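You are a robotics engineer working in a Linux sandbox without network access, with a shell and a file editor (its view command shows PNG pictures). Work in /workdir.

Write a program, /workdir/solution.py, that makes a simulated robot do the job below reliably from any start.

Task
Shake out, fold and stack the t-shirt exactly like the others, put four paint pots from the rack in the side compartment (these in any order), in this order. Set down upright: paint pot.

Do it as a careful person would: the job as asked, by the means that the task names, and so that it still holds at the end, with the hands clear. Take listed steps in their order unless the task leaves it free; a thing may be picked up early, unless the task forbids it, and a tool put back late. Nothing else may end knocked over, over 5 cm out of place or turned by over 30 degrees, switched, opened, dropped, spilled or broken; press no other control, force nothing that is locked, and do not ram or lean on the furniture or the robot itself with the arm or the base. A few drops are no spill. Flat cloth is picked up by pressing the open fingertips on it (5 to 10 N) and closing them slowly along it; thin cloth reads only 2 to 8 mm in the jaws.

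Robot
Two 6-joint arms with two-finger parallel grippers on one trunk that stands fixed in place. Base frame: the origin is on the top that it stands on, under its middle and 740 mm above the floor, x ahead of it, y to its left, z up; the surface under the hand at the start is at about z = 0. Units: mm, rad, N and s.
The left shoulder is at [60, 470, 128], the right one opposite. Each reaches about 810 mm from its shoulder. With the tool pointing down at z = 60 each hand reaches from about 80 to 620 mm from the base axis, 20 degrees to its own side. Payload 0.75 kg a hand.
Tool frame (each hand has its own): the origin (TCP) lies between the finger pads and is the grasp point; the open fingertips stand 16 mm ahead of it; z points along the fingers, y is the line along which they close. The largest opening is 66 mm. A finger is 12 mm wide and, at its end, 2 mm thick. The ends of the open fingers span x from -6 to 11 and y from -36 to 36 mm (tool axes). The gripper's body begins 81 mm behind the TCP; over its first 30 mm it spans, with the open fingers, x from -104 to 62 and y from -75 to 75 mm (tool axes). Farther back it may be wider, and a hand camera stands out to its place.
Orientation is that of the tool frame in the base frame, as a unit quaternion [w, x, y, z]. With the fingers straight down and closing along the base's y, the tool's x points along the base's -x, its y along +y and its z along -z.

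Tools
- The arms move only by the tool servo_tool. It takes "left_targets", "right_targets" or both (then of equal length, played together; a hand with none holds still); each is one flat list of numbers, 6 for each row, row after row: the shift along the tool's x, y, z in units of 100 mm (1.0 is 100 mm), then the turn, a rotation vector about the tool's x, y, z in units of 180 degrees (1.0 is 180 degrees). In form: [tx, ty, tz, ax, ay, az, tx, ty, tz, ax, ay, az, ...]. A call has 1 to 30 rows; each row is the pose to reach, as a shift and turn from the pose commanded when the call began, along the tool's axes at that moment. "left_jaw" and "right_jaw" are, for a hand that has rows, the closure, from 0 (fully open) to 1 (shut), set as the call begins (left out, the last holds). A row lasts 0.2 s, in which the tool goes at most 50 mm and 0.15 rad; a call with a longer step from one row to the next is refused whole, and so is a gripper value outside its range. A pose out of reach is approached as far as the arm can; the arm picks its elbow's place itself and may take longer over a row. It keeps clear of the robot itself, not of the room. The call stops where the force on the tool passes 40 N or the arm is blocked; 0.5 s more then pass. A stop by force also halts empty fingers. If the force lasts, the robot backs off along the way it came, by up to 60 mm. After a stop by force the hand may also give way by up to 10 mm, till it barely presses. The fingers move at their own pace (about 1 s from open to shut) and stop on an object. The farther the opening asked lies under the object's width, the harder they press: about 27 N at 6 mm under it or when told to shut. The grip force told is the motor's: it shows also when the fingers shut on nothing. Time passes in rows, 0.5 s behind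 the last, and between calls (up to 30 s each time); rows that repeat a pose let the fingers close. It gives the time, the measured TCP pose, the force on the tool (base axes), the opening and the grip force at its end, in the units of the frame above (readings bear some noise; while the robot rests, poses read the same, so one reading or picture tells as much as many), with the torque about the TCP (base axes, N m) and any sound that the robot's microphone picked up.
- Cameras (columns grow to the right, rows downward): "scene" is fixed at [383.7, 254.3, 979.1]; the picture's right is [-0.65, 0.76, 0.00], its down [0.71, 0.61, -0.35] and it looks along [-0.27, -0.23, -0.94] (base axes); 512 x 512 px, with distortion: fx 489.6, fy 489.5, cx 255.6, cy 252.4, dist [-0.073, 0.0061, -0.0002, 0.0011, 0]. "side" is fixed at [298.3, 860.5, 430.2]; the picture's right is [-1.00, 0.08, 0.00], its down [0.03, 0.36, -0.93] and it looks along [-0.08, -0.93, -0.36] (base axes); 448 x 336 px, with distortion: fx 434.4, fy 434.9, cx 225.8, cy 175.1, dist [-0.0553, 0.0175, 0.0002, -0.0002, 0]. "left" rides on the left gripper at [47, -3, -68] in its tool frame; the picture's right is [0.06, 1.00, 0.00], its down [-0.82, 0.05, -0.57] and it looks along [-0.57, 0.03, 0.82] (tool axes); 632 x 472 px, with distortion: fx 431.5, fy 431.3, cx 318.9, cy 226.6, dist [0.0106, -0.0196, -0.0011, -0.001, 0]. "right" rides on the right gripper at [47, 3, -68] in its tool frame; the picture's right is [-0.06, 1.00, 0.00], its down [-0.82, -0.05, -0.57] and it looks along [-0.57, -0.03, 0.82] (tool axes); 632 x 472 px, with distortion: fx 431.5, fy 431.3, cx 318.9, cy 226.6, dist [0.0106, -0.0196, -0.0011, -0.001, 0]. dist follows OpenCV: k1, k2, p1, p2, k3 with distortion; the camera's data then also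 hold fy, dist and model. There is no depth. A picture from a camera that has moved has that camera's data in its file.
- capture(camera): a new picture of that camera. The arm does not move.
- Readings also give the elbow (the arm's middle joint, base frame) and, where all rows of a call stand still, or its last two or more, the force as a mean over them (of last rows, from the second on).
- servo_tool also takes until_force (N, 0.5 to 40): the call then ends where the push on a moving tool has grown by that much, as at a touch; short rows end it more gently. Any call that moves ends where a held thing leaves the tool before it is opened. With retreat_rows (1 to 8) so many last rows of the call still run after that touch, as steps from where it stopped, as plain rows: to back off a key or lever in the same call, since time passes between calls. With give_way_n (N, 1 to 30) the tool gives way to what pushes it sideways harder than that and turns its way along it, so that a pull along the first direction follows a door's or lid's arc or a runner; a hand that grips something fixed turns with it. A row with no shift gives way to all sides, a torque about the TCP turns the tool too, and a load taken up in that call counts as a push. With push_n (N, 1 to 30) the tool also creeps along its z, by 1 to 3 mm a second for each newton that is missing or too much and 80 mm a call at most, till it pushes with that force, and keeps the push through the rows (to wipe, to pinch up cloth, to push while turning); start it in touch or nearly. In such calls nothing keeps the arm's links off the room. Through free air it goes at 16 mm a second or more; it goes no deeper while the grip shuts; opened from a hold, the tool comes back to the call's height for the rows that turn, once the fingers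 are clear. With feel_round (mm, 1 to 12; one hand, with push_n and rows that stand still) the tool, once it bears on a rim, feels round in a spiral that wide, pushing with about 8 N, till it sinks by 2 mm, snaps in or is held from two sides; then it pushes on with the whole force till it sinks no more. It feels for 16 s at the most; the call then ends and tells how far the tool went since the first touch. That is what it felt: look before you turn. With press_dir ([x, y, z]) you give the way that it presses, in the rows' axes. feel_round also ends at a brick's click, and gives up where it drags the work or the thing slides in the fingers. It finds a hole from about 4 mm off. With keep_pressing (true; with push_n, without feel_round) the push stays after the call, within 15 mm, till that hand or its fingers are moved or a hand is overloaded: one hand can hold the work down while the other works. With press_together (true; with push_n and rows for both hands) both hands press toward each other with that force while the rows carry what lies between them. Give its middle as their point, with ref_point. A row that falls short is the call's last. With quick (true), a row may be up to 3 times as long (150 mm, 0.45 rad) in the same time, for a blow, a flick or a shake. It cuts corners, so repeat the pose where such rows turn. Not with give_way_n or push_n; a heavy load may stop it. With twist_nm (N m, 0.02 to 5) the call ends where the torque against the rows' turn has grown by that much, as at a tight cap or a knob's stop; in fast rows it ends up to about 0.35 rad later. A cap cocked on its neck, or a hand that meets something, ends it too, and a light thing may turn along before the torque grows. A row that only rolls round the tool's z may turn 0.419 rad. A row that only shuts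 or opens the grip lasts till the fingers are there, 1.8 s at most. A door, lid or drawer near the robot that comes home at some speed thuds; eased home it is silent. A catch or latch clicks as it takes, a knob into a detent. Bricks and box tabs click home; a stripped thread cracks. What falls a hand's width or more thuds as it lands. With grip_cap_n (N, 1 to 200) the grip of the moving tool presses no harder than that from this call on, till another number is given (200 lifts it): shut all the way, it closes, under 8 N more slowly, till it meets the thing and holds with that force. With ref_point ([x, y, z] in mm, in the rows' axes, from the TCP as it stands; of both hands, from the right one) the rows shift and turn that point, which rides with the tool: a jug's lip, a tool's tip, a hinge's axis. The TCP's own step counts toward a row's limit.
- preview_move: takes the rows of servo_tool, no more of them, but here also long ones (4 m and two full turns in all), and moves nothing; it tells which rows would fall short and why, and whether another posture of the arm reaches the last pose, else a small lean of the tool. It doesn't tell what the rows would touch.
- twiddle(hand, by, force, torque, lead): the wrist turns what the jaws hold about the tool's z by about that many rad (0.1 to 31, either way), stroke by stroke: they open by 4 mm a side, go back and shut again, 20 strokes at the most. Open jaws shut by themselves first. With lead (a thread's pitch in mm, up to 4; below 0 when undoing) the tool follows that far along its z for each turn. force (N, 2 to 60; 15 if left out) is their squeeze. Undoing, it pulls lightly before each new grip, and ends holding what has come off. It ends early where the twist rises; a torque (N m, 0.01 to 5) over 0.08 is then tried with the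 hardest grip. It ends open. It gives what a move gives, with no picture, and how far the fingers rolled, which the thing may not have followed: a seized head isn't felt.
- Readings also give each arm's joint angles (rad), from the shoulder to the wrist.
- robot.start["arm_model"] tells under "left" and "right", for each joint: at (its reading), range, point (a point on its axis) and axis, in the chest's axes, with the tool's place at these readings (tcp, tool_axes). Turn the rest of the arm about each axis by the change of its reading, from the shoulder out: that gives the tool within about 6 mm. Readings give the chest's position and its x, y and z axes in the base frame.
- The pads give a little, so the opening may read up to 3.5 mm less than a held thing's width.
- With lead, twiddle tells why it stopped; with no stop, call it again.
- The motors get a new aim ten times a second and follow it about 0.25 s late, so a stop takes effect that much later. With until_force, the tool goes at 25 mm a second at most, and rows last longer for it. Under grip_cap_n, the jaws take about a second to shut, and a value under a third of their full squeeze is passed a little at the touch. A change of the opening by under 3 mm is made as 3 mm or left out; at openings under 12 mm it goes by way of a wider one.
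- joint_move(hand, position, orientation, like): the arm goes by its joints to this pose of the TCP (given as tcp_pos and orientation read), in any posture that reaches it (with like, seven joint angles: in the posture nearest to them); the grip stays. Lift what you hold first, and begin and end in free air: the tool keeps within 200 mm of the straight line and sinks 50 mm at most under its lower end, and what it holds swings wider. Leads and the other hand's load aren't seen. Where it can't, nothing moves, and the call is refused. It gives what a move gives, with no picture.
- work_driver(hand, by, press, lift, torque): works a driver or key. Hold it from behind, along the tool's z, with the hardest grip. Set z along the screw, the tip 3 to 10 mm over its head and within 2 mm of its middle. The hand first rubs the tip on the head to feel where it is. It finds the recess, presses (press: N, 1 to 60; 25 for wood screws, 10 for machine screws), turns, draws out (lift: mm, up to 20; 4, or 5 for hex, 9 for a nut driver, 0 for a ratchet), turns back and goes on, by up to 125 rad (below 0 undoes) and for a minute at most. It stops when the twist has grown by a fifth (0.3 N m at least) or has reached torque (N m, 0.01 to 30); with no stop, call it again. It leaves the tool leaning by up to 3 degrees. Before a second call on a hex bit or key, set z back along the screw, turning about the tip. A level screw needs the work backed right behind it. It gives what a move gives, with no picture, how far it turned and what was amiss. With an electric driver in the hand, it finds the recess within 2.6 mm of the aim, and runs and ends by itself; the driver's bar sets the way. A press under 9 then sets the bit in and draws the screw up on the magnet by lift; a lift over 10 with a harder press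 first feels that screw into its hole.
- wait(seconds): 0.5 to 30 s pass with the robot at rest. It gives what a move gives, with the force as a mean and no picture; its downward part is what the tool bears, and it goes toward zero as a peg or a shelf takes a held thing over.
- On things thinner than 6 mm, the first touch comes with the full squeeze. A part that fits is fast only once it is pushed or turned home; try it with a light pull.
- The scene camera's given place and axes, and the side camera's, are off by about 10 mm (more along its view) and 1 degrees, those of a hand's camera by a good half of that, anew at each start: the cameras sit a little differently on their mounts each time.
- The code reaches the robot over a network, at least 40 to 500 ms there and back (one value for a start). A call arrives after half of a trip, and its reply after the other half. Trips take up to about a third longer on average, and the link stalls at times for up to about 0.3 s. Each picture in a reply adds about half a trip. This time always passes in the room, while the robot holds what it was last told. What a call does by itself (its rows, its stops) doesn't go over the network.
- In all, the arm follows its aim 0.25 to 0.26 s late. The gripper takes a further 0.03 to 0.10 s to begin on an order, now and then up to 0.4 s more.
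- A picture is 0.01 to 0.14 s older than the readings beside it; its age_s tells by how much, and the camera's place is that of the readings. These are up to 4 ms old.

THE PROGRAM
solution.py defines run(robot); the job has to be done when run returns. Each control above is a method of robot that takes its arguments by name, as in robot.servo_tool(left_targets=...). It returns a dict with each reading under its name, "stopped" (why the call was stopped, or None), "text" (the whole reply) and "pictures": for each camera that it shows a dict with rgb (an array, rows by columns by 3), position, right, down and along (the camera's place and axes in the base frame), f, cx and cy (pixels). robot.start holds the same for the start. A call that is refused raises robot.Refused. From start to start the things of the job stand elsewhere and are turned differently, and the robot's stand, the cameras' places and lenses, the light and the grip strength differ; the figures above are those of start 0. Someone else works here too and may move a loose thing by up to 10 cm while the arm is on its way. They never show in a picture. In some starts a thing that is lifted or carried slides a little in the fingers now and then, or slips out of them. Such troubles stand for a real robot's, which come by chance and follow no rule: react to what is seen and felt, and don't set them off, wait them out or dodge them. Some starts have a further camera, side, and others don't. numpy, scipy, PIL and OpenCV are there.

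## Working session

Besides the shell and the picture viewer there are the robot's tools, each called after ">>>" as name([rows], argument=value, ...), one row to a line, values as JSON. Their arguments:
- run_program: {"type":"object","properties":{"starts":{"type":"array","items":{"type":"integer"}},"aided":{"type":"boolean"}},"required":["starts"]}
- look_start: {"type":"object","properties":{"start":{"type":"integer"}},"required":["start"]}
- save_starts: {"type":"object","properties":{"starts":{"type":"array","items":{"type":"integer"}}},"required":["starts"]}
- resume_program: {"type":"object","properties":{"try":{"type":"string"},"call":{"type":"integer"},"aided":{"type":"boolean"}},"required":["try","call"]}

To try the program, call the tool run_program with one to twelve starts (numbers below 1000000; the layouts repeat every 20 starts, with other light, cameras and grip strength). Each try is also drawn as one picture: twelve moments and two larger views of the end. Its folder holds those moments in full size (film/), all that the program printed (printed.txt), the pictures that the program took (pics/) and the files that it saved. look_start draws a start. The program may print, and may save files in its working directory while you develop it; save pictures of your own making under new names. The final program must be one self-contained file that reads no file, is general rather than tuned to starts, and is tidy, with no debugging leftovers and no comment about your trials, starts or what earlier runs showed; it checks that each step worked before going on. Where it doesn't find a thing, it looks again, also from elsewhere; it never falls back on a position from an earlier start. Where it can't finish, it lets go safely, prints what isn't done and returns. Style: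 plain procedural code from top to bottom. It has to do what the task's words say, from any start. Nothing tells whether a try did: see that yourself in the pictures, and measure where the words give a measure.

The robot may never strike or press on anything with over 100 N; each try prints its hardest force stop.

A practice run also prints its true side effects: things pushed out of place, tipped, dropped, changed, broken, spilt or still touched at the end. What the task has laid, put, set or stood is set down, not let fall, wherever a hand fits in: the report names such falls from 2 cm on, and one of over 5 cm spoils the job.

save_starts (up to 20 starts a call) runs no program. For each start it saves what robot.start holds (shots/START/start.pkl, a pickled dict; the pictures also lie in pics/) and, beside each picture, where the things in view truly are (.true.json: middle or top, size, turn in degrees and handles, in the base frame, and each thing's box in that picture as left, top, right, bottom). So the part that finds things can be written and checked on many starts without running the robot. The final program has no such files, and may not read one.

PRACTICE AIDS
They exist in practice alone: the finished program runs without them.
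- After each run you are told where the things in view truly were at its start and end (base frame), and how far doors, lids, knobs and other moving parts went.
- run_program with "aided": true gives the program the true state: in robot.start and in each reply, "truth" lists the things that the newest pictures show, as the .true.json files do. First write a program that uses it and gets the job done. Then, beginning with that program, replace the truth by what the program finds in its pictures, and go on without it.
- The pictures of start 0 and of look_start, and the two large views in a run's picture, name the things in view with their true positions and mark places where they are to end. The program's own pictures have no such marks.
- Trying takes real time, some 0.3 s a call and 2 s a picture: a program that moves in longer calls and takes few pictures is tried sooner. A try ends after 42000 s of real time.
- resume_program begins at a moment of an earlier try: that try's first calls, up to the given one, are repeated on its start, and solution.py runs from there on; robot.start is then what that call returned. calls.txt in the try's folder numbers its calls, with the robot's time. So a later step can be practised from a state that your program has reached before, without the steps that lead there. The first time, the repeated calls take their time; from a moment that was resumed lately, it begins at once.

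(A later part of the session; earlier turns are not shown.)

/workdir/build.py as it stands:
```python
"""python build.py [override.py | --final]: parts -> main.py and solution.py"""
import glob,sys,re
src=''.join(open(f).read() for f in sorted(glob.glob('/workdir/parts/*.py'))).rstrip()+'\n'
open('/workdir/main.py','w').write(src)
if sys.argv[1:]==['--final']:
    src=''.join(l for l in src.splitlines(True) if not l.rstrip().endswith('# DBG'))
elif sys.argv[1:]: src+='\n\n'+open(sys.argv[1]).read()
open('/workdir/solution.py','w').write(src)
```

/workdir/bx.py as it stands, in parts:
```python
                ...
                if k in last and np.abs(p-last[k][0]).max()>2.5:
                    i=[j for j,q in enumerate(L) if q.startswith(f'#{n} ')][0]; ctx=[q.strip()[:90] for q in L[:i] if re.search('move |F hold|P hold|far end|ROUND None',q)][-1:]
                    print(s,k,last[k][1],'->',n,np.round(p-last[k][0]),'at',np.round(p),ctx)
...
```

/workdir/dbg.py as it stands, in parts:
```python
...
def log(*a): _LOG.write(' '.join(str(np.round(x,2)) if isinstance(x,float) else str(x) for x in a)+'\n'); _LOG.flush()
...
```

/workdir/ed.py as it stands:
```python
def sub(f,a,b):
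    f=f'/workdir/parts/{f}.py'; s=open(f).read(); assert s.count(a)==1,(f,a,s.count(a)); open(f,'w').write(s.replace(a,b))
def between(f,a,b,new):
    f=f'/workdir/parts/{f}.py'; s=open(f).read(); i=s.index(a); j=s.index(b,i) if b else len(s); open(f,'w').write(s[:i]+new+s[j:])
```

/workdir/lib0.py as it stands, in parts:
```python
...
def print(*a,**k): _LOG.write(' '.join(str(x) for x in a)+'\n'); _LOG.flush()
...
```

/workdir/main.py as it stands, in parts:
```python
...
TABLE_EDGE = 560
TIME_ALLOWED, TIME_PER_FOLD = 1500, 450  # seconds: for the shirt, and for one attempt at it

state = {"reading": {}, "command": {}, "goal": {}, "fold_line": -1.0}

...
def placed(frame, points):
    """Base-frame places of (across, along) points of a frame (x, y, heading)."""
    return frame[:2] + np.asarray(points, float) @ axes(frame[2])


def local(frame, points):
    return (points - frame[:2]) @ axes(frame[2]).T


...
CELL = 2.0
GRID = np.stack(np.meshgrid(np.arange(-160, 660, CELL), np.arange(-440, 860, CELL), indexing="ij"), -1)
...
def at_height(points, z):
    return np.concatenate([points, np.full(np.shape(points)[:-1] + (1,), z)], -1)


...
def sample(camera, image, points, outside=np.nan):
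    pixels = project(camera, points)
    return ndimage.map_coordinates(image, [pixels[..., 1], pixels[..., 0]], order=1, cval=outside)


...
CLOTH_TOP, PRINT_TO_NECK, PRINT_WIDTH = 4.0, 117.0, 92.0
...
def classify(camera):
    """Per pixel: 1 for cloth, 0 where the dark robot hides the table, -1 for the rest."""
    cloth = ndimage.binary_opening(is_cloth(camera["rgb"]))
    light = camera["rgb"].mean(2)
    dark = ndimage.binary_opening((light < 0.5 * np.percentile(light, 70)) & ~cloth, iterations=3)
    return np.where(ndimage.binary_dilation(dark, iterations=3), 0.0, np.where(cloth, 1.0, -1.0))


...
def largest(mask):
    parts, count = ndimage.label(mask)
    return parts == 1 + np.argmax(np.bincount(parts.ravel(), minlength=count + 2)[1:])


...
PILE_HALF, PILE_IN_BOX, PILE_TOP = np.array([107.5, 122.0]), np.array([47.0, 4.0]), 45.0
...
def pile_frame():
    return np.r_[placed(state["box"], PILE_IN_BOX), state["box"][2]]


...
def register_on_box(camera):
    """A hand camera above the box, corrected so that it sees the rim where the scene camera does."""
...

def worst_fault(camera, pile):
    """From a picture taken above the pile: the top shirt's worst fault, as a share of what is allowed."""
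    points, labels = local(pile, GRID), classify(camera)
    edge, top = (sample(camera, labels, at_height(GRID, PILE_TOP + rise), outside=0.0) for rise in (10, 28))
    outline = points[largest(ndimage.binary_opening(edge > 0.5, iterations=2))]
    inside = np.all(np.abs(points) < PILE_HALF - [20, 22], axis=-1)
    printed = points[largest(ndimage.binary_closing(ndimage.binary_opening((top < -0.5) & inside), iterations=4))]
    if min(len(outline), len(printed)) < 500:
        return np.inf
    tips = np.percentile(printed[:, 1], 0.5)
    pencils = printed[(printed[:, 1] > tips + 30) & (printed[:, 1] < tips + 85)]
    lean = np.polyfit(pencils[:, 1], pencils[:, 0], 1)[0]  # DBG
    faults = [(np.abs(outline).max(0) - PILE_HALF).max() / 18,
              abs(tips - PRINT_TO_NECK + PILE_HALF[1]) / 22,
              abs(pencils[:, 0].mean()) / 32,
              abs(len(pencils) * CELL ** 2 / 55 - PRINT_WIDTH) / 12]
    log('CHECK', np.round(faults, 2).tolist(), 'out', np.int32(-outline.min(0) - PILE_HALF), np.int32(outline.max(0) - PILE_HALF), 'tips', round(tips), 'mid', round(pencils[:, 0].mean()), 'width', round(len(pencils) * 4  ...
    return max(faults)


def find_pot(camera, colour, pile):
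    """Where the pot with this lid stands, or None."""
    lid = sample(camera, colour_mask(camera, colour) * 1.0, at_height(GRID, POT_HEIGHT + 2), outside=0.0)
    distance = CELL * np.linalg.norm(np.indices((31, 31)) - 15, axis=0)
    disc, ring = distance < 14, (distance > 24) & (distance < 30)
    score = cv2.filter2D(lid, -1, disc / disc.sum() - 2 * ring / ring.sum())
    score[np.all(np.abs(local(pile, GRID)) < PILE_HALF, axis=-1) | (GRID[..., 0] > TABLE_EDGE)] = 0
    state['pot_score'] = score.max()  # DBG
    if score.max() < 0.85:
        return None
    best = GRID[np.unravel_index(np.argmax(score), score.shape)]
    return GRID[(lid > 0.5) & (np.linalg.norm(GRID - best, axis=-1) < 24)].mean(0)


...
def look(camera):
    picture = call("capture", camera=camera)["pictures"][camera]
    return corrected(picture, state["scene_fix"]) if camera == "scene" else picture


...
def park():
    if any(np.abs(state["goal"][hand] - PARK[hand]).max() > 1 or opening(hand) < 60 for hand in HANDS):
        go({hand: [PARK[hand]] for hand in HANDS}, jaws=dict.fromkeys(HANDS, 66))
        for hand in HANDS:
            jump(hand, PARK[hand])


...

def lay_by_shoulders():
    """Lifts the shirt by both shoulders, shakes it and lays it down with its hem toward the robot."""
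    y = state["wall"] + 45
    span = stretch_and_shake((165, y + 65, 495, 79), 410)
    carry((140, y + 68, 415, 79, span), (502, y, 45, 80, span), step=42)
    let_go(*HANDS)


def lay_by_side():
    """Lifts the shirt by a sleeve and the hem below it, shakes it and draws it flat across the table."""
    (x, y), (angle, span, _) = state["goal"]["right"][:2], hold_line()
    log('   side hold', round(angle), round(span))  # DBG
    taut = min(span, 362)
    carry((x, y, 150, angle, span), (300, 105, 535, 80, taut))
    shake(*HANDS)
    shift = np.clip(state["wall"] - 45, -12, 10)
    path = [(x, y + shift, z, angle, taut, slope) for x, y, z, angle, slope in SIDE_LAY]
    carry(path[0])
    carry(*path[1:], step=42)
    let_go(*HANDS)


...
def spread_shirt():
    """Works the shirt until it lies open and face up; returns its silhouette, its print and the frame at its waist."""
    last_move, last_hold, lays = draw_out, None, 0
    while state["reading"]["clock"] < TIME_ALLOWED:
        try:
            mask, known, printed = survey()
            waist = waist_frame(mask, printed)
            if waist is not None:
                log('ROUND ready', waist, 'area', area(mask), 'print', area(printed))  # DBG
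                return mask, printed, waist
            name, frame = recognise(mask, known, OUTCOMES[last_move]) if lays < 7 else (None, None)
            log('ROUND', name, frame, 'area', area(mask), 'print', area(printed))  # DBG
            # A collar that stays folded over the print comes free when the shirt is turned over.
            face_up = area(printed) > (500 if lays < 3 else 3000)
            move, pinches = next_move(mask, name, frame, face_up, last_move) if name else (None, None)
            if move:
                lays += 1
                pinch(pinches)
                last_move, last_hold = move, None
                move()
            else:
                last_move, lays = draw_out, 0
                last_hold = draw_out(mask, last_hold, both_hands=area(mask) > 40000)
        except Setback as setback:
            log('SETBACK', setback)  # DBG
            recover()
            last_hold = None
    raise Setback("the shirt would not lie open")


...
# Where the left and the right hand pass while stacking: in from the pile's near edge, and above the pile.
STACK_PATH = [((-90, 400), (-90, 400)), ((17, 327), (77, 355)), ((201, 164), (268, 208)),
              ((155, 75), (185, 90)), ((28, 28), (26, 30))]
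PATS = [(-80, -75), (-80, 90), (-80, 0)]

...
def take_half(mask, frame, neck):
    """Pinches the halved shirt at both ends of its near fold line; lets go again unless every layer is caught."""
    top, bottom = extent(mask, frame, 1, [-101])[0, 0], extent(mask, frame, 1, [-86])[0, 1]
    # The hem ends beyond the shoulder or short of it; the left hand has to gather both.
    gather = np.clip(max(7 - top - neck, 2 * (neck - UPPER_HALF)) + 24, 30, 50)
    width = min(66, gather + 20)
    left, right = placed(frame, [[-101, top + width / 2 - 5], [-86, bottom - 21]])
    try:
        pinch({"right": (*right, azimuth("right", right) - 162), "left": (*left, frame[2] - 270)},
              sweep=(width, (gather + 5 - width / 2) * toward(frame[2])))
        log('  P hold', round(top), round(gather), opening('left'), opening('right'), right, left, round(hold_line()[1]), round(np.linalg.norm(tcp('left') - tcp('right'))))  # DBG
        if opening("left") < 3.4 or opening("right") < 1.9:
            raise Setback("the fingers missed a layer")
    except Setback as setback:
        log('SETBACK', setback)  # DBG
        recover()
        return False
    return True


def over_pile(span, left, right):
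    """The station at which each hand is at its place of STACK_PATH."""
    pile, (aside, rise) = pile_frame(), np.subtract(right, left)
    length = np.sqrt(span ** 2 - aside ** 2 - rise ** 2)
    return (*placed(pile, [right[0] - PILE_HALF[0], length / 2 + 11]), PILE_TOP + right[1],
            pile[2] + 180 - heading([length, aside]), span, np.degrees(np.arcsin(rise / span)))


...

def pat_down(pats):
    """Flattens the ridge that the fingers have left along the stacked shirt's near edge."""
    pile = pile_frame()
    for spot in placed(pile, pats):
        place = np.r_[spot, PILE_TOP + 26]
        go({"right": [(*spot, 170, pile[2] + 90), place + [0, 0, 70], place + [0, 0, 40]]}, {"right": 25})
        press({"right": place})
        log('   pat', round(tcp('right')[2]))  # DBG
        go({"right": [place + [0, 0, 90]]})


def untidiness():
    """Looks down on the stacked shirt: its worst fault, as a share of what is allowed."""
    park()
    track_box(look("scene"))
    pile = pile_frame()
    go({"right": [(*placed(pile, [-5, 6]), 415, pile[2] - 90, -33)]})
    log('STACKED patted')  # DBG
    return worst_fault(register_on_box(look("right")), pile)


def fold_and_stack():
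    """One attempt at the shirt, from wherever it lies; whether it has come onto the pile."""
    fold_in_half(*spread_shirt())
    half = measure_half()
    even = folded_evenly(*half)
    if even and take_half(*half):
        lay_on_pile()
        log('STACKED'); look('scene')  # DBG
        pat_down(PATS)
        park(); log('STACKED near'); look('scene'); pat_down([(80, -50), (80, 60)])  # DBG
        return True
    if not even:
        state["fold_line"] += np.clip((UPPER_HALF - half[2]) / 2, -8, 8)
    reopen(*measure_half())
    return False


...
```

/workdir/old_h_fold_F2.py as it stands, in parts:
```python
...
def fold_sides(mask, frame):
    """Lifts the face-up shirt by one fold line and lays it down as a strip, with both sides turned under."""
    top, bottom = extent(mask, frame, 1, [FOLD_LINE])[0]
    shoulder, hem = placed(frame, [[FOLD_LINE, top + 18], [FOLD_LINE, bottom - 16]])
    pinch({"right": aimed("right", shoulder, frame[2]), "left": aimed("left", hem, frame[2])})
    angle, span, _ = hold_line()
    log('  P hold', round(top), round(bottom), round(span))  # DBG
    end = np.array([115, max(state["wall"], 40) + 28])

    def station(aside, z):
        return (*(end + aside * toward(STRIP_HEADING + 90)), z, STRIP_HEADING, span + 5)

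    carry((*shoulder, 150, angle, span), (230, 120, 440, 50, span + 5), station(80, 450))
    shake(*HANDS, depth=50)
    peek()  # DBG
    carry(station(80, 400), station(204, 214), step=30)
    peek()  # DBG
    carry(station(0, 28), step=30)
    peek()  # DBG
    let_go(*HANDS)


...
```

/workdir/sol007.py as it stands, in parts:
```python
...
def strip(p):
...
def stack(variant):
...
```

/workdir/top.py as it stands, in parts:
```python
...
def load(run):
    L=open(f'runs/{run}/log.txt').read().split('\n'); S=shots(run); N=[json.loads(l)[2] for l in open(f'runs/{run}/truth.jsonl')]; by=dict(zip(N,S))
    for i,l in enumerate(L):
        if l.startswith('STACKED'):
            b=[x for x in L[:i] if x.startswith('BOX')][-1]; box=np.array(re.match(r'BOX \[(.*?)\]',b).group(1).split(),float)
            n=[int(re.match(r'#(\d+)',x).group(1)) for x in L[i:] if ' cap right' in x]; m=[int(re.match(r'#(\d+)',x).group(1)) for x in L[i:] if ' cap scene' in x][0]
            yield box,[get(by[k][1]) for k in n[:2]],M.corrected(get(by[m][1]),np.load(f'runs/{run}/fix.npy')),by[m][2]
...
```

View /workdir/v/a.png

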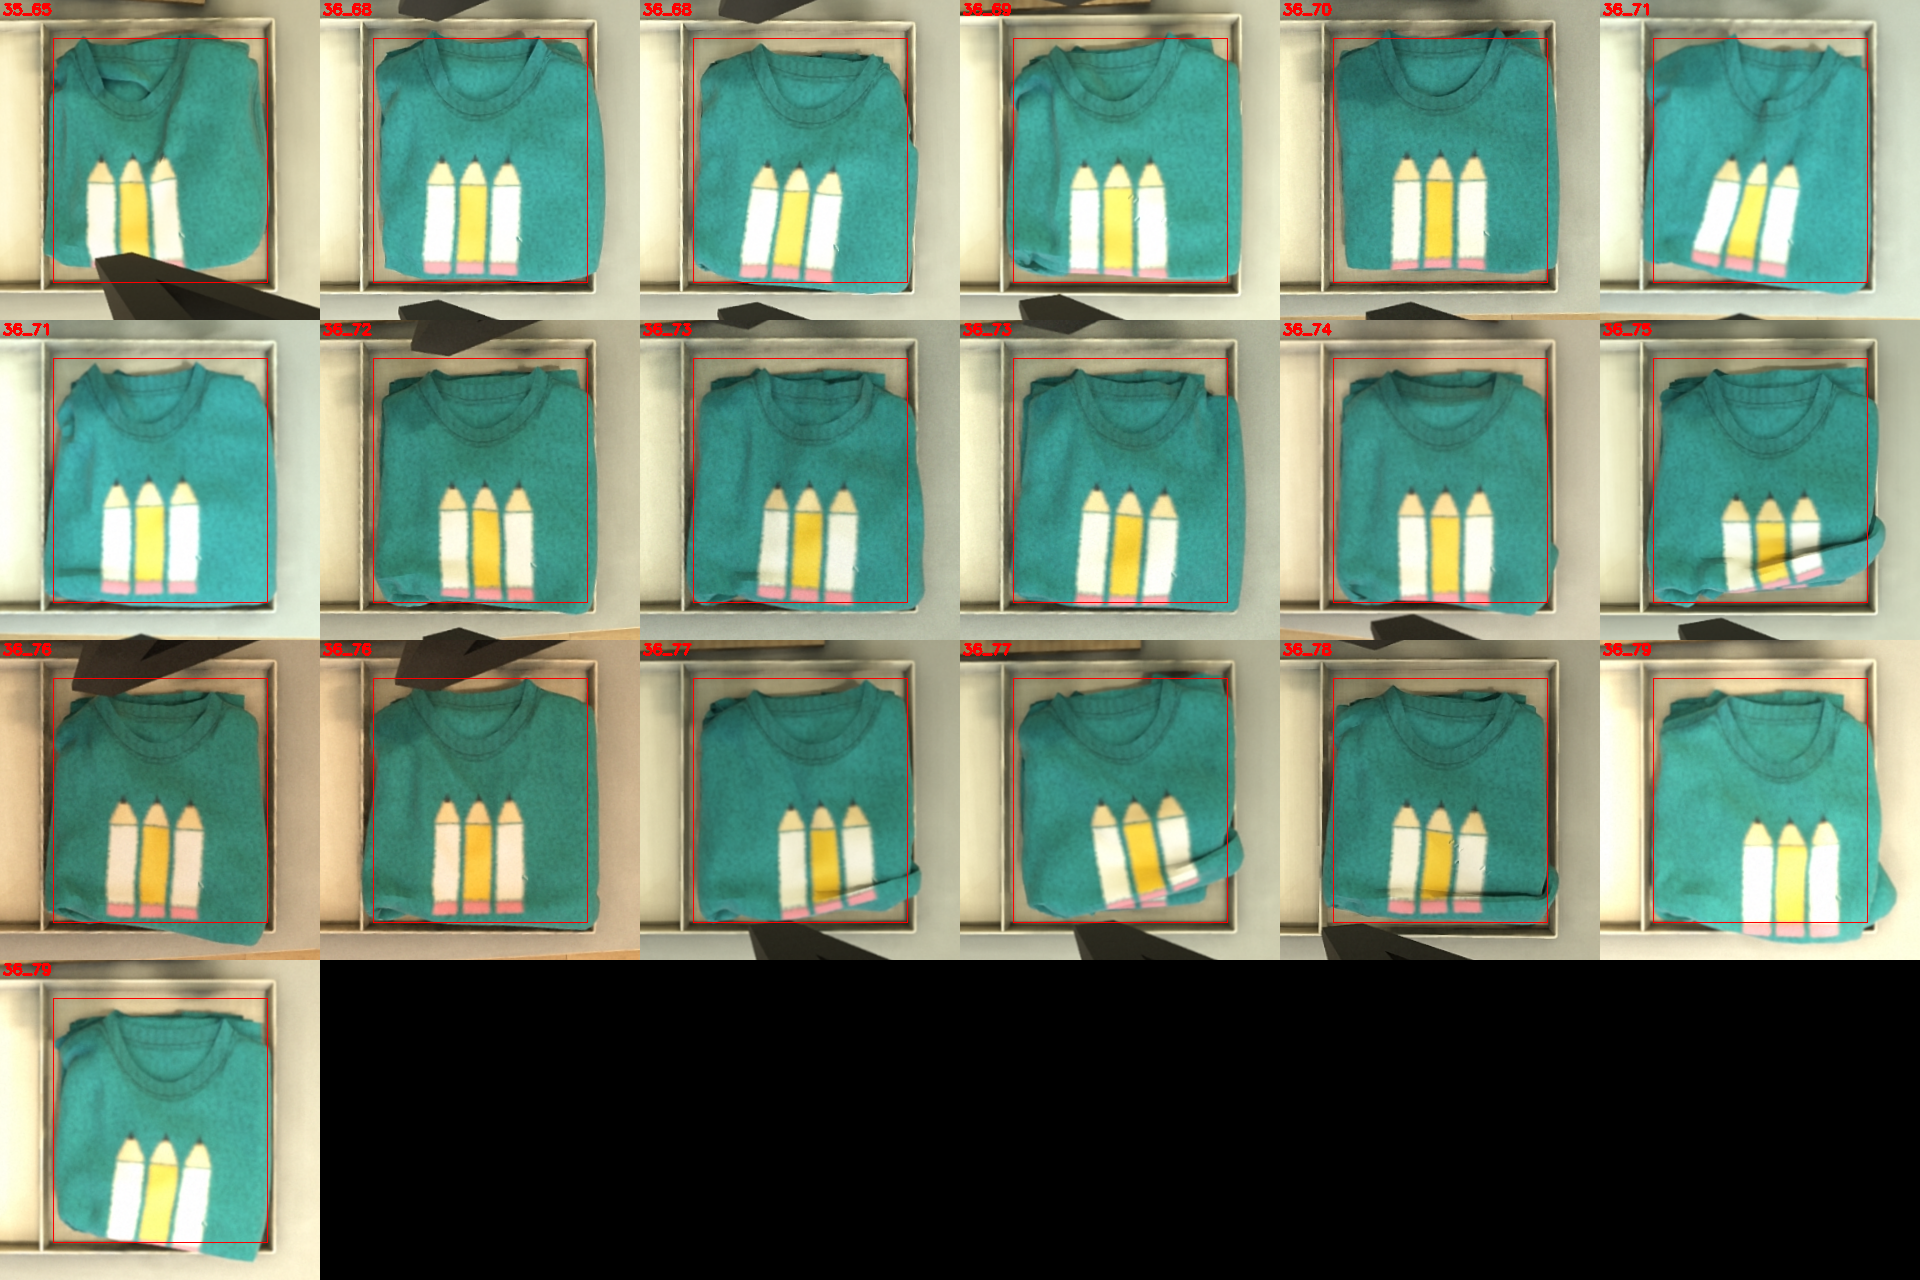

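```bash
cd /workdir; python - <<'E'
from ed import *
sub('h_fold','''STACK_PATH = [((-90, 400), (-90, 400)), ((17, 327), (77, 355)), ((201, 164), (268, 208)),
              ((155, 75), (185, 90)), ((28, 28), (26, 30))]
PATS = [(-80, -75), (-80, 90), (-80, 0)]''','''STACK_PATH = [((-97, 400), (-97, 400)), ((10, 327), (70, 355)), ((194, 164), (261, 208)),
              ((148, 75), (178, 90)), ((25, 28), (23, 30))]
PATS = [(-80, -75), (-80, 85), (-80, 0), (78, -50), (78, 55)]''')
sub('h_fold','length / 2 + 11','length / 2 + 4')
sub('h_fold','bottom - 21','bottom - 16')
sub('h_fold','''def pat_down(pats):
    """Flattens the ridge that the fingers have left along the stacked shirt's near edge."""''','''def pat_down():
    """Flattens the ridges along the stacked shirt's side folds."""''')
sub('h_fold','placed(pile, pats)','placed(pile, PATS)')
sub('h_fold','''        pat_down(PATS)
        park(); log('STACKED near'); look('scene'); pat_down([(80, -50), (80, 60)])  # DBG
''','''        pat_down()
''')
sub('d_box','''def worst_fault(camera, pile):''','''def crease_depth(camera, labels, pile):
    """How much darker than the cloth round it the worst crease across the top shirt's far lower quarter is."""
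    points = np.stack(np.meshgrid(np.arange(0, 160, CELL), np.arange(-20, 160, CELL), indexing="ij"), -1)
    points = at_height(placed(pile, points), PILE_TOP + 23)
    light = sample(camera, np.log(camera["rgb"][..., 1] + 10.0), points, outside=0.0)
    cloth = ndimage.binary_erosion(sample(camera, labels, points, outside=0.0) > 0.5, iterations=3)
    shade = np.where(cloth, ndimage.grey_closing(light, size=(1, 7)) - light, 0)
    return ndimage.uniform_filter(ndimage.maximum_filter(shade, (1, 3)), (13, 1), mode="constant").max()


def worst_fault(camera, pile):''')
sub('d_box','''              abs(len(pencils) * CELL ** 2 / 55 - PRINT_WIDTH) / 12]''','''              abs(len(pencils) * CELL ** 2 / 55 - PRINT_WIDTH) / 12,
              crease_depth(camera, labels, pile) / 0.15]''')
E
python build.py; python - <<'E'
import pickle,numpy as np,main as M
S=pickle.load(open('/tmp/stacks.pkl','rb'))
M.log=lambda *a:print(name,*a)
M.state['last_fix']=''
for s in S:
    name=s['name']; M.state['box']=s['box']; M.worst_fault(s['reg'],M.pile_frame())
E
for s in 75 77 78; do grep -n -B3 -A1 "HALF" runs/036_start$s/log.txt | cut -c1-150; grep -n "P hold" runs/036_start$s/log.txt; done
```

```text
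35_56 CHECK [1.5, 0.02, 0.88, 0.15, 6.03] out [26  5] [ 1 13] tips -5 mid -28 width 90 lean -0.13 
35_57 CHECK [1.45, 0.49, 0.13, 0.05, 0.3] out [14 26] [-11 -11] tips -16 mid 4 width 93 lean 0.15 
35_60 CHECK [1.2, 0.09, 0.35, 0.05, 0.32] out [21  8] [-10  -7] tips -7 mid -11 width 91 lean 0.07 
35_61 CHECK [0.68, 0.85, 0.1, 0.27, 0.32] out [12  7] [ -5 -12] tips -24 mid 3 width 95 lean 0.06 
35_63 CHECK [1.12, 0.42, 0.99, 0.13, 0.42] out [20  9] [-9 -5] tips 4 mid -32 width 90 lean -0.03 
35_65 CHECK [0.47, 0.23, 0.84, 0.09, 0.34] out [8 4] [  0 -12] tips 0 mid -27 width 93 lean 0.07 
36_68 CHECK [1.02, 0.37, 0.25, 0.01, 0.34] out [-3  8] [18 -1] tips 3 mid -8 width 92 lean -0.05 
36_68 CHECK [0.68, 0.59, 0.26, 0.05, 0.4] out [ 0 -5] [10 12] tips 8 mid -8 width 91 lean -0.13 
36_69 CHECK [0.85, 0.45, 0.07, 0.27, 0.37] out [7 5] [15 -1] tips 5 mid -2 width 95 lean -0.0 
36_70 CHECK [0.7, 0.17, 0.04, 0.03, 0.39] out [-2  9] [12 -7] tips -1 mid -1 width 92 lean 0.03 
36_71 CHECK [0.73, 0.33, 0.39, 0.21, 0.27] out [10  3] [ 4 13] tips 2 mid -13 width 89 lean -0.23 
36_71 CHECK [0.6, 0.4, 0.31, 0.18, 0.27] out [ 9 -4] [10  6] tips 4 mid -10 width 94 lean -0.04 
36_72 CHECK [0.72, 0.58, 0.18, 0.01, 0.36] out [-1 -8] [10 13] tips 8 mid 6 width 92 lean 0.02 
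36_73 CHECK [0.97, 0.66, 0.23, 0.29, 0.39] out [ 7 -9] [17  9] tips 10 mid 8 width 95 lean -0.07 
36_73 CHECK [1.06, 0.76, 0.21, 0.44, 0.43] out [  3 -10] [19  9] tips 12 mid 7 width 97 lean -0.12 
36_74 CHECK [0.75, 0.79, 0.16, 0.08, 0.35] out [ -2 -11] [10 13] tips 12 mid 5 width 93 lean 0.0 
36_75 CHECK [0.93, 1.05, 0.34, 0.45, 5.65] out [ 6 -8] [16  6] tips 18 mid 11 width 87 lean -0.01 
36_76 CHECK [1.26, 0.37, 0.17, 0.28, 0.38] out [  8 -12] [ 0 22] tips 3 mid -6 width 95 lean -0.06 
36_76 CHECK [0.61, 0.22, 0.04, 0.12, 0.43] out [11  0] [10  8] tips 0 mid -1 width 91 lean -0.01 
36_77 CHECK [0.75, 0.53, 0.78, 0.14, 2.33] out [-4 -1] [13 -1] tips 7 mid 25 width 94 lean 0.03 
36_77 CHECK [0.83, 0.2, 0.74, 0.22, 2.27] out [-4  5] [15 -3] tips -1 mid 24 width 95 lean 0.19 
36_78 CHECK [0.57, 0.54, 0.09, 0.22, 5.74] out [10 -8] [8 0] tips 7 mid -3 width 95 lean -0.09 
36_79 CHECK [1.56, 1.22, 0.91, 0.78, 0.36] out [  1 -12] [28 18] tips 22 mid 29 width 83 lean 0.08 
36_79 CHECK [1.13, 1.09, 0.02, 0.29, 0.31] out [ -1 -13] [ 4 20] tips 19 mid -1 width 89 lean -0.13 
297-#214 cap scene TRUE [[468, 455, 2], [428, 107, 9], [325, 88, 1], [316, 469, 1]] [426, 272, 6] 0.52 30.0
298-#215 cap left TRUE [[468, 455, 2], [428, 107, 9], [325, 88, 1], [316, 469, 1]] [426, 272, 6] 0.52 30.0
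299-BOX [ 367.  -153.1    0.7] pile [ 373.6 -198.1    2.4] wall 20 0.1
300:HALF [204.8 295.8 175.1] 221 361 [242 243 242 245 245 246]
301-#216[6s] servo t=450.8  | l [411 176  49] e=[1 2 8] F=[0 0 3] w=66.0 | r [216 194  54] e=[-4 -3 13] F=[0 2 4] w=38.1
320:  P hold -243 50 4.9 4.1 [218.6 208.3] [410.3 176.6] 170 166
219-#156 cap scene TRUE [[451, 434, 2], [437, 104, 4], [303, 61, 1], [342, 517, 9]] [432, 275, 6] 0.54 33.0
220-#157 cap left TRUE [[451, 434, 2], [437, 104, 4], [303, 61, 1], [342, 517, 9]] [432, 275, 6] 0.54 33.0
221-BOX [ 357.2 -128.9    1.7] pile [ 365.7 -175.6    2.9] wall 44.96 0.09
222:HALF [204.2 285.4 177.1] 228 358 [242 242 241 240 238 237]
223-#158[6s] servo t=314.2  | l [412 173  51] e=[-2  1 10] F=[1 0 3] w=66.0 | r [219 186  55] e=[-2 -1 14] F=[1 2 3] w=37.7
--
507-#355 cap scene TRUE [[461, 440, 2], [428, 89, 11], [300, 83, 1], [352, 492, 7]] [430, 261, 6] 0.52 38.0
508-#356 cap left TRUE [[461, 440, 2], [428, 89, 11], [300, 83, 1], [352, 492, 7]] [430, 261, 6] 0.52 38.0
509-BOX [ 353.9 -134.2    1.9] pile [ 361.6 -179.9    3.9] wall 39.96 0.09
510:HALF [209.  283.3 175.6] 226 345 [238 240 242 241 241 239]
511-#357[6s] servo t=693.8  | l [411 166  50] e=[-2  2  9] F=[0 0 2] w=65.5 | r [224 184  55] e=[-1 -1 14] F=[0 2 2] w=38.0
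230:  P hold -243 47 5.7 6.5 [220.7 198.4] [414.  173.7] 174 168
518:  P hold -239 44 7.3 3.4 [224.7 195.8] [412.9 166.2] 173 166
305-#212 cap scene TRUE [[448, 430, 5], [401, 99, 2], [306, 77, 6], [387, 461, 1]] [423, 264, 8] 0.51 34.0
306-#213 cap left TRUE [[448, 430, 5], [401, 99, 2], [306, 77, 6], [387, 461, 1]] [423, 264, 8] 0.51 34.0
307-BOX [ 365.3 -128.    -1.5] pile [ 368.5 -176.1   -2.2] wall 40.28 0.07
308:HALF [195.4 302.8 171.9] 237 356 [232 230 232 233 232 231]
309-#214[6s] servo t=426.3  | l [388 173  53] e=[ 0  2 12] F=[1 0 1] w=57.0 | r [202 203  55] e=[-4  0 14] F=[0 1 3] w=37.9
322:  P hold -233 37 5.7 3.6 [204.2 214.6] [388.6 173.1] 172 161
```

```bash
cd /workdir; cat > tl.py <<'E'
"""timeline: python tl.py RUN"""
import sys,re,glob
for f in sorted(glob.glob(f'runs/{sys.argv[1]}_start*/log.txt'),key=lambda f:int(f.split('start')[1].split('/')[0])):
    t=0; out=[]
    for l in open(f):
        m=re.search(r' t=([\d.]+)',l)
        if m: t=float(m.group(1))
        if l.startswith('ROUND ready'): out.append(f'READY@{t:.0f}')
        elif l.startswith('ROUND None'): out.append('d')
        elif l.startswith('   move'): out.append({'lay_by_side':'s','lay_by_shoulders':'h'}[l.split()[1]])
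        elif l.startswith('SETBACK'): out.append('!'+l[8:].strip().replace('the ','')[:18].replace(' ','_'))
        elif l.startswith('HALF'): out.append('half')
        elif l.startswith('STACKED p'): out.append(f'STACK@{t:.0f}')
        elif l.startswith('CHECK'): out.append(l[6:l.index(']')+1].replace(' ',''))
        elif l.startswith('SHIRT'): out.append(f'SHIRT{l[6:].strip()[:30]}@{t:.0f}')
    print(f.split('/')[1][4:],' '.join(out),f'end@{t:.0f}')
E
python tl.py 036
```

```text
start68 d d h s d h READY@242 half STACK@365 [0.8,0.45,0.29,0.08] d d s h d s s h READY@733 half STACK@850 [0.72,0.54,0.21,0.04] SHIRT[]@850 end@934
start69 d d d d s s s s h READY@455 half STACK@589 [0.59,0.3,0.35,0.16] SHIRT[]@589 end@693
start70 d d s h s h READY@230 half STACK@366 [0.93,0.07,0.03,0.22] d d d s s h READY@665 half d h !shirt_would_not_li SHIRT['the t-shirt is not folded an@799 end@892
start71 d d s h READY@151 half STACK@272 [2.99,0.64,1.33,0.19] d d s s h READY@518 half STACK@640 [1.07,0.58,0.19,0.48] SHIRT[]@640 end@734
start72 d d d h s h READY@247 half READY@317 half STACK@456 [2.49,0.64,1.16,0.02] SHIRT['the t-shirt is on the pile, @456 end@560
start73 d d h s h READY@198 half STACK@322 [1.31,0.85,0.34,0.41] d d h s h s h READY@646 half STACK@769 [1.41,0.89,0.32,0.36] SHIRT['the t-shirt is on the pile, @769 end@864
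start74 d d !stopped_in_row_13_ d d h d d h READY@393 half READY@462 half STACK@605 [0.84,0.79,0.14,0.15] SHIRT[]@605 end@699
start75 d d d d s h !stopped_in_row_1_( d h READY@406 half STACK@542 [0.82,1.06,0.32,0.44] SHIRT['the t-shirt is on the pile, @542 end@636
start76 d d s h s h READY@231 half STACK@371 [1.35,0.38,0.18,0.27] d d d d s h READY@685 half STACK@808 [1.99,1.25,0.06,0.1] SHIRT['the t-shirt is on the pile, @808 end@896
start77 d d d s h s h READY@275 half STACK@392 [1.74,0.55,0.15,0.26] d h s h s h READY@650 half STACK@770 [0.94,0.2,0.75,0.31] SHIRT[]@770 end@861
start78 d d d h s s d s h READY@382 half STACK@503 [4.5,4.3,1.93,3.53] SHIRT['the t-shirt is on the pile, @503 end@597
start79 d d d h s s h READY@284 half STACK@430 [4.12,1.37,1.66,2.9] d h READY@561 half STACK@704 [7.89,4.27,1.32,0.04] SHIRT['the t-shirt is on the pile, @704 end@799
```

```bash
cd /workdir; python - <<'E'
from ed import *
between('d_box','def worst_fault(camera, pile):','def find_pot(','''def inspect_top(camera, pile):
    """From a picture taken above the pile: the top shirt's faults, as shares of what is allowed, and its offset."""
    points, labels = local(pile, GRID), classify(camera)
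    edge, top = (sample(camera, labels, at_height(GRID, PILE_TOP + rise), outside=0.0) for rise in (10, 28))
    outline = points[largest(ndimage.binary_opening(edge > 0.5, iterations=2))]
    inside = np.all(np.abs(points) < PILE_HALF - [20, 22], axis=-1)
    printed = points[largest(ndimage.binary_closing(ndimage.binary_opening((top < -0.5) & inside), iterations=4))]
    if min(len(outline), len(printed)) < 500:
        return {"print hidden": np.inf}, np.zeros(2)
    tips = np.percentile(printed[:, 1], 0.5)
    pencils = printed[(printed[:, 1] > tips + 30) & (printed[:, 1] < tips + 85)]
    middle, slant = pencils[:, 0].mean(), np.polyfit(pencils[:, 1], pencils[:, 0], 1)[0]
    faults = {"sticks out": (np.abs(outline).max(0) - PILE_HALF).max() / 18,
              "length": abs(tips - PRINT_TO_NECK + PILE_HALF[1]) / 22,
              "off the middle": max(abs(middle), abs(middle - slant * PRINT_TO_NECK)) / 26,
              "askew": abs(slant) / 0.2,
              "bunched": abs(len(pencils) * CELL ** 2 / 55 - PRINT_WIDTH) / 12,
              "creased": crease_depth(camera, labels, pile) / 0.15}
    log('CHECK', np.round(list(faults.values()), 2).tolist(), 'out', np.int32(-outline.min(0) - PILE_HALF), np.int32(outline.max(0) - PILE_HALF), 'tips', round(tips), 'mid', round(middle), 'slant', round(slant, 2), 'offset', np.percentile(outline, [3, 97], axis=0).mean(0), state['last_fix'])  # DBG
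    return faults, np.percentile(outline, [3, 97], axis=0).mean(0)


''')
sub('h_fold','''    """Looks down on the stacked shirt: its worst fault, as a share of what is allowed."""''','''    """Looks down on the stacked shirt and aims the next attempt by it; its worst fault, as a share of what is allowed."""''')
sub('h_fold','''    return worst_fault(register_on_box(look("right")), pile)''','''    faults, offset = inspect_top(register_on_box(look("right")), pile)
    state["stack_shift"] = np.clip(state["stack_shift"] - 0.6 * offset, -9, 9)
    if faults.get("creased", 0) > 1:
        state["fold_inset"] = 11
    return max(faults.values())''')
sub('h_fold','bottom - 16','bottom - state["fold_inset"]')
sub('h_fold','''    return (*placed(pile, [right[0] - PILE_HALF[0], length / 2 + 4]), PILE_TOP + right[1],''','''    return (*placed(pile, state["stack_shift"] + [right[0] - PILE_HALF[0], length / 2 + 4]), PILE_TOP + right[1],''')
sub('a_head','''state = {"reading": {}, "command": {}, "goal": {}, "fold_line": -1.0}''','''state = {"reading": {}, "command": {}, "goal": {}, "fold_line": -1.0, "fold_inset": 16, "stack_shift": np.zeros(2)}''')
sub('a_head','1500, 450','1900, 600')
E
python build.py; python - <<'E'
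import pickle,numpy as np,main as M
S=pickle.load(open('/tmp/stacks.pkl','rb'))
M.log=lambda *a:print(name,*[np.round(x,1) if isinstance(x,np.ndarray) else x for x in a])
M.state['last_fix']=''
for s in S:
    name=s['name']; M.state['box']=s['box']; M.inspect_top(s['reg'],M.pile_frame())
E
```

```text
35_56 CHECK [1.5, 0.02, 1.09, 0.65, 0.15, 6.03] out [26  5] [ 1 13] tips -5 mid -28 slant -0.13 offset [-16.3   5.6] 
35_57 CHECK [1.45, 0.49, 0.51, 0.74, 0.05, 0.3] out [14 26] [-11 -11] tips -16 mid 4 slant 0.15 offset [-10.8 -16.4] 
35_60 CHECK [1.2, 0.09, 0.74, 0.35, 0.05, 0.32] out [21  8] [-10  -7] tips -7 mid -11 slant 0.07 offset [-12.5  -8.4] 
35_61 CHECK [0.68, 0.85, 0.13, 0.28, 0.27, 0.32] out [12  7] [ -5 -12] tips -24 mid 3 slant 0.06 offset [-5.6 -6.4] 
35_63 CHECK [1.12, 0.42, 1.22, 0.13, 0.13, 0.42] out [20  9] [-9 -5] tips 4 mid -32 slant -0.03 offset [-10.1  -8.2] 
35_65 CHECK [0.47, 0.23, 1.35, 0.34, 0.09, 0.34] out [8 4] [  0 -12] tips 0 mid -27 slant 0.07 offset [-4.6 -9.7] 
36_68 CHECK [1.02, 0.37, 0.31, 0.26, 0.01, 0.34] out [-3  8] [18 -1] tips 3 mid -8 slant -0.05 offset [10.9 -3.4] 
36_68 CHECK [0.68, 0.59, 0.32, 0.65, 0.05, 0.4] out [ 0 -5] [10 12] tips 8 mid -8 slant -0.13 offset [4.9 8.9] 
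36_69 CHECK [0.85, 0.45, 0.09, 0.02, 0.27, 0.37] out [7 5] [15 -1] tips 5 mid -2 slant -0.0 offset [ 6.1 -1.1] 
36_70 CHECK [0.7, 0.17, 0.17, 0.13, 0.03, 0.39] out [-2  9] [12 -7] tips -1 mid -1 slant 0.03 offset [ 8.8 -9.5] 
36_71 CHECK [0.73, 0.33, 0.56, 1.16, 0.21, 0.27] out [10  3] [ 4 13] tips 2 mid -13 slant -0.23 offset [-1.1  6.2] 
36_71 CHECK [0.6, 0.4, 0.39, 0.21, 0.18, 0.27] out [ 9 -4] [10  6] tips 4 mid -10 slant -0.04 offset [2.6 9. ] 
36_72 CHECK [0.72, 0.58, 0.23, 0.09, 0.01, 0.36] out [-1 -8] [10 13] tips 8 mid 6 slant 0.02 offset [7.1 8.6] 
36_73 CHECK [0.97, 0.66, 0.6, 0.35, 0.29, 0.39] out [ 7 -9] [17  9] tips 10 mid 8 slant -0.07 offset [6.9 8.5] 
36_73 CHECK [1.06, 0.76, 0.79, 0.58, 0.44, 0.43] out [  3 -10] [19  9] tips 12 mid 7 slant -0.12 offset [10.4  8.5] 
36_74 CHECK [0.75, 0.79, 0.2, 0.01, 0.08, 0.35] out [ -2 -11] [10 13] tips 12 mid 5 slant 0.0 offset [4.4 8.5] 
36_75 CHECK [0.93, 1.05, 0.46, 0.05, 0.45, 5.65] out [ 6 -8] [16  6] tips 18 mid 11 slant -0.01 offset [5.2 0.6] 
36_76 CHECK [1.26, 0.37, 0.21, 0.29, 0.28, 0.38] out [  8 -12] [ 0 22] tips 3 mid -6 slant -0.06 offset [-2.6 15.6] 
36_76 CHECK [0.61, 0.22, 0.06, 0.04, 0.12, 0.43] out [11  0] [10  8] tips 0 mid -1 slant -0.01 offset [2.9 7.4] 
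36_77 CHECK [0.75, 0.53, 0.96, 0.13, 0.14, 2.33] out [-4 -1] [13 -1] tips 7 mid 25 slant 0.03 offset [5.6 2.2] 
36_77 CHECK [0.83, 0.2, 0.91, 0.94, 0.22, 2.27] out [-4  5] [15 -3] tips -1 mid 24 slant 0.19 offset [ 8.2 -4.5] 
36_78 CHECK [0.57, 0.54, 0.28, 0.43, 0.22, 5.74] out [10 -8] [8 0] tips 7 mid -3 slant -0.09 offset [-2.1  4.1] 
36_79 CHECK [1.56, 1.22, 1.12, 0.38, 0.78, 0.36] out [  1 -12] [28 18] tips 22 mid 29 slant 0.08 offset [8.4 8.8] 
36_79 CHECK [1.13, 1.09, 0.54, 0.63, 0.29, 0.31] out [ -1 -13] [ 4 20] tips 19 mid -1 slant -0.13 offset [3.7 9.2] 
```

```bash
cd /workdir; cat > o_dev.py <<'E'
TIME_ALLOWED, TIME_PER_FOLD = 1150, 400
_untidiness = untidiness
def untidiness():
    value = _untidiness()
    log('UNTIDY', value, state['stack_shift'])
    return 9 if state['reading']['clock'] < 560 else value
E
python build.py o_dev.py; cat dry.py | head -60; python dry.py 035_start60 4,20,46,63,87,103,103 0 2>&1 | tail -15
```

```text
"""kinematic dry run: python dry.py RUN CAPINDEX  (fixed truth/pictures from that capture)"""
import sys,os,json,pickle,shutil,numpy as np
from scipy.spatial.transform import Rotation as Rot
sys.path.insert(0,'/workdir'); import tools
run,call=sys.argv[1],sys.argv[2]; s=int(run.split('start')[1].split('_')[0])
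def arr(c):
    for k in('position','right','down','along'): c[k]=np.array(c[k])
    return c
class R:
    class Refused(Exception): pass
    def __init__(m):
        os.chdir('/workdir')
        m.st=pickle.load(open(f'/workdir/shots/{s%20}/start.pkl','rb')); m.start=dict(m.st); m.pose={}; m.t=1.
        for h in('left','right'):
            q=m.st[h+'_orientation']; m.pose[h]=(np.array(m.st[h+'_tcp_pos']),Rot.from_quat([*q[1:],q[0]]).as_matrix())
        import data,ov
        S={n:(a,b) for n,a,b,T in ov.surveys(run)}; m.seq=[S[int(c)] for c in call.split(',')]; m.truth=[]; m.k=0; m.load=data.get
        m.start['truth']=m.truth; m.start['clock']=1.; m.w={'left':66,'right':66}
    def reply(m):
        r={k:v for k,v in m.st.items() if k not in('pictures','arm_model')}; r.update(clock=m.t,stopped=None,text='',truth=m.truth,pictures={})
        for h,(p,M) in m.pose.items():
            r[h+'_tcp_pos']=list(np.r_[p[:2],max(p[2]-10,18)]); r[h+'_orientation']=list(np.roll(Rot.from_matrix(M).as_quat(),1)); r[h+'_contact_force']=[0,0,max(0,28-p[2])*1.5]; r[h+'_gripper_width']=max(3.5,m.w[h])
        return r
    def servo_tool(m,**a):
        for h in m.pose:
            if h+'_targets' in a:
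                rows=np.reshape(a[h+'_targets'],(-1,6)); assert len(rows)<=30; k=3 if a.get('quick') else 1
                P=np.vstack([[0,0,0],rows[:,:3]*100]); Q=Rot.from_rotvec(np.vstack([[0,0,0],rows[:,3:]*np.pi]))
                assert np.linalg.norm(np.diff(P,axis=0),axis=1).max()<=50*k and (Q[:-1].inv()*Q[1:]).magnitude().max()<=.15*k
                p,M=m.pose[h]; m.pose[h]=(p+M@P[-1],M@Q[-1].as_matrix()); W=p+P@M.T; r=np.linalg.norm(W[:,:2]-[60,470 if h=='left' else -470],axis=1); k=np.argmin(r); r[k]<185 and open(d+'/log.txt','a').write(f'   NEAR {h} {np.int32(W[k])} r={r[k]:.0f}\n')
                if h+'_jaw' in a: m.w[h]=66*(1-a[h+'_jaw'])
        m.t+=.2*len(rows)+.8; return m.reply()
    def joint_move(m,hand,position,orientation,like=None):
        m.pose[hand]=(np.array(position),Rot.from_quat(np.roll(orientation,-1)).as_matrix()); m.t+=3; return m.reply()
    def wait(m,seconds): m.t+=seconds; return m.reply()
    def capture(m,camera): r=m.reply(); a,b=m.seq[min(m.k,len(m.seq)-1)]; r['pictures']={camera:m.load(a if camera=='scene' else b)}; m.k+=camera=='left'; return r
d=f'/tmp/{sys.argv[3] if len(sys.argv)>3 else 0}_start{s}'; shutil.rmtree(d,ignore_errors=True); os.makedirs(d); os.chdir(d)
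import dbg; r=R(); os.chdir(d); r.start['clock']=0; import solution; solution.move_pots=lambda *a:[]; solution.check_unmoved=lambda:None; solution.worst_fault=lambda *a:0; solution.register_on_box=lambda c:c; solution.calibrate_scene=lambda c:np.load(f'/workdir/runs/{run}/fix.npy'); solution.run(r); print('robot time',r.t); print(''.join(l for l in open('log.txt') if not l.startswith('#') and 'press' not in l)[-3000:])
ROUND None None area 91360.0 print 10004.0
   far end [332.9  73.2] 552 608
BOX [ 375.1 -137.7   -1.9] pile [ 375.5 -182.8    2.3] wall 29.81 0.04
   body [204.5 303.1 175. ] [0 0 0 0 0 0 0 0 0] 0 [-1  0 -3]
   fits {'open': 0.58, 'by sleeve +1': 0.72, 'by sleeve -1': 0.7}
ROUND None None area 91360.0 print 10004.0
   far end [332.9  73.2] 552 608
BOX [ 374.9 -137.7   -1.7] pile [ 375.5 -182.8    2.3] wall 30.26 0.04
   body [204.5 303.1 175. ] [0 0 0 0 0 0 0 0 0] 0 [-1  0 -3]
   fits {'open': 0.58, 'by sleeve +1': 0.72, 'by sleeve -1': 0.7}
ROUND None None area 91360.0 print 10004.0
   far end [332.9  73.2] 552 608
SETBACK the shirt would not lie open
SHIRT ['the t-shirt is not folded and stacked']
```

```bash
cd /workdir; sed -i 's/solution.worst_fault=lambda \*a:0;/solution.inspect_top=lambda *a:({"x":0},np.zeros(2));/' dry.py; python build.py; python dry.py 035_start60 4,20,46,63,87,103,103 0 2>&1 | tail -25; python build.py o_dev.py
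```

```text
   stretch 377 417 [0. 0.]
   NEAR left [221 539 431] r=176
BOX [ 374.8 -135.8   -1.5] pile [ 375.5 -182.8    2.3] wall 32.48 0.04
   body [406.  314.6 166.3] [341 341 340 340 341 341 341 340 339] 3 [203 216 212]
ROUND ready [406.  314.6 166.3] area 136892.0 print 7836.0
  F hold [406.  314.6 166.3] [380.1 161.6] [453.2 461.9] 708 [-11.0]
   NEAR left [238 459  33] r=179
   NEAR left [238 459  33] r=179
   NEAR left [238 459  33] r=179
   NEAR left [244 459 178] r=185
BOX [ 375.1 -137.7   -1.9] pile [ 375.5 -182.8    2.3] wall 29.81 0.04
HALF [205.2 294.1 175.1] 223 354 [235 238 239 241 243 242]
   MISSED {'left': 3.5}
   MISSED {'left': 3.5}
  P hold -238 46 3.5 3.5 [214.1 207. ] [405.8 175.7] 174 174
STACKED
   pat 34
   pat 18
   pat 27
   pat 46
   pat 36
BOX [ 374.9 -137.7   -1.7] pile [ 375.5 -182.8    2.3] wall 30.26 0.04
STACKED patted
SHIRT []
```

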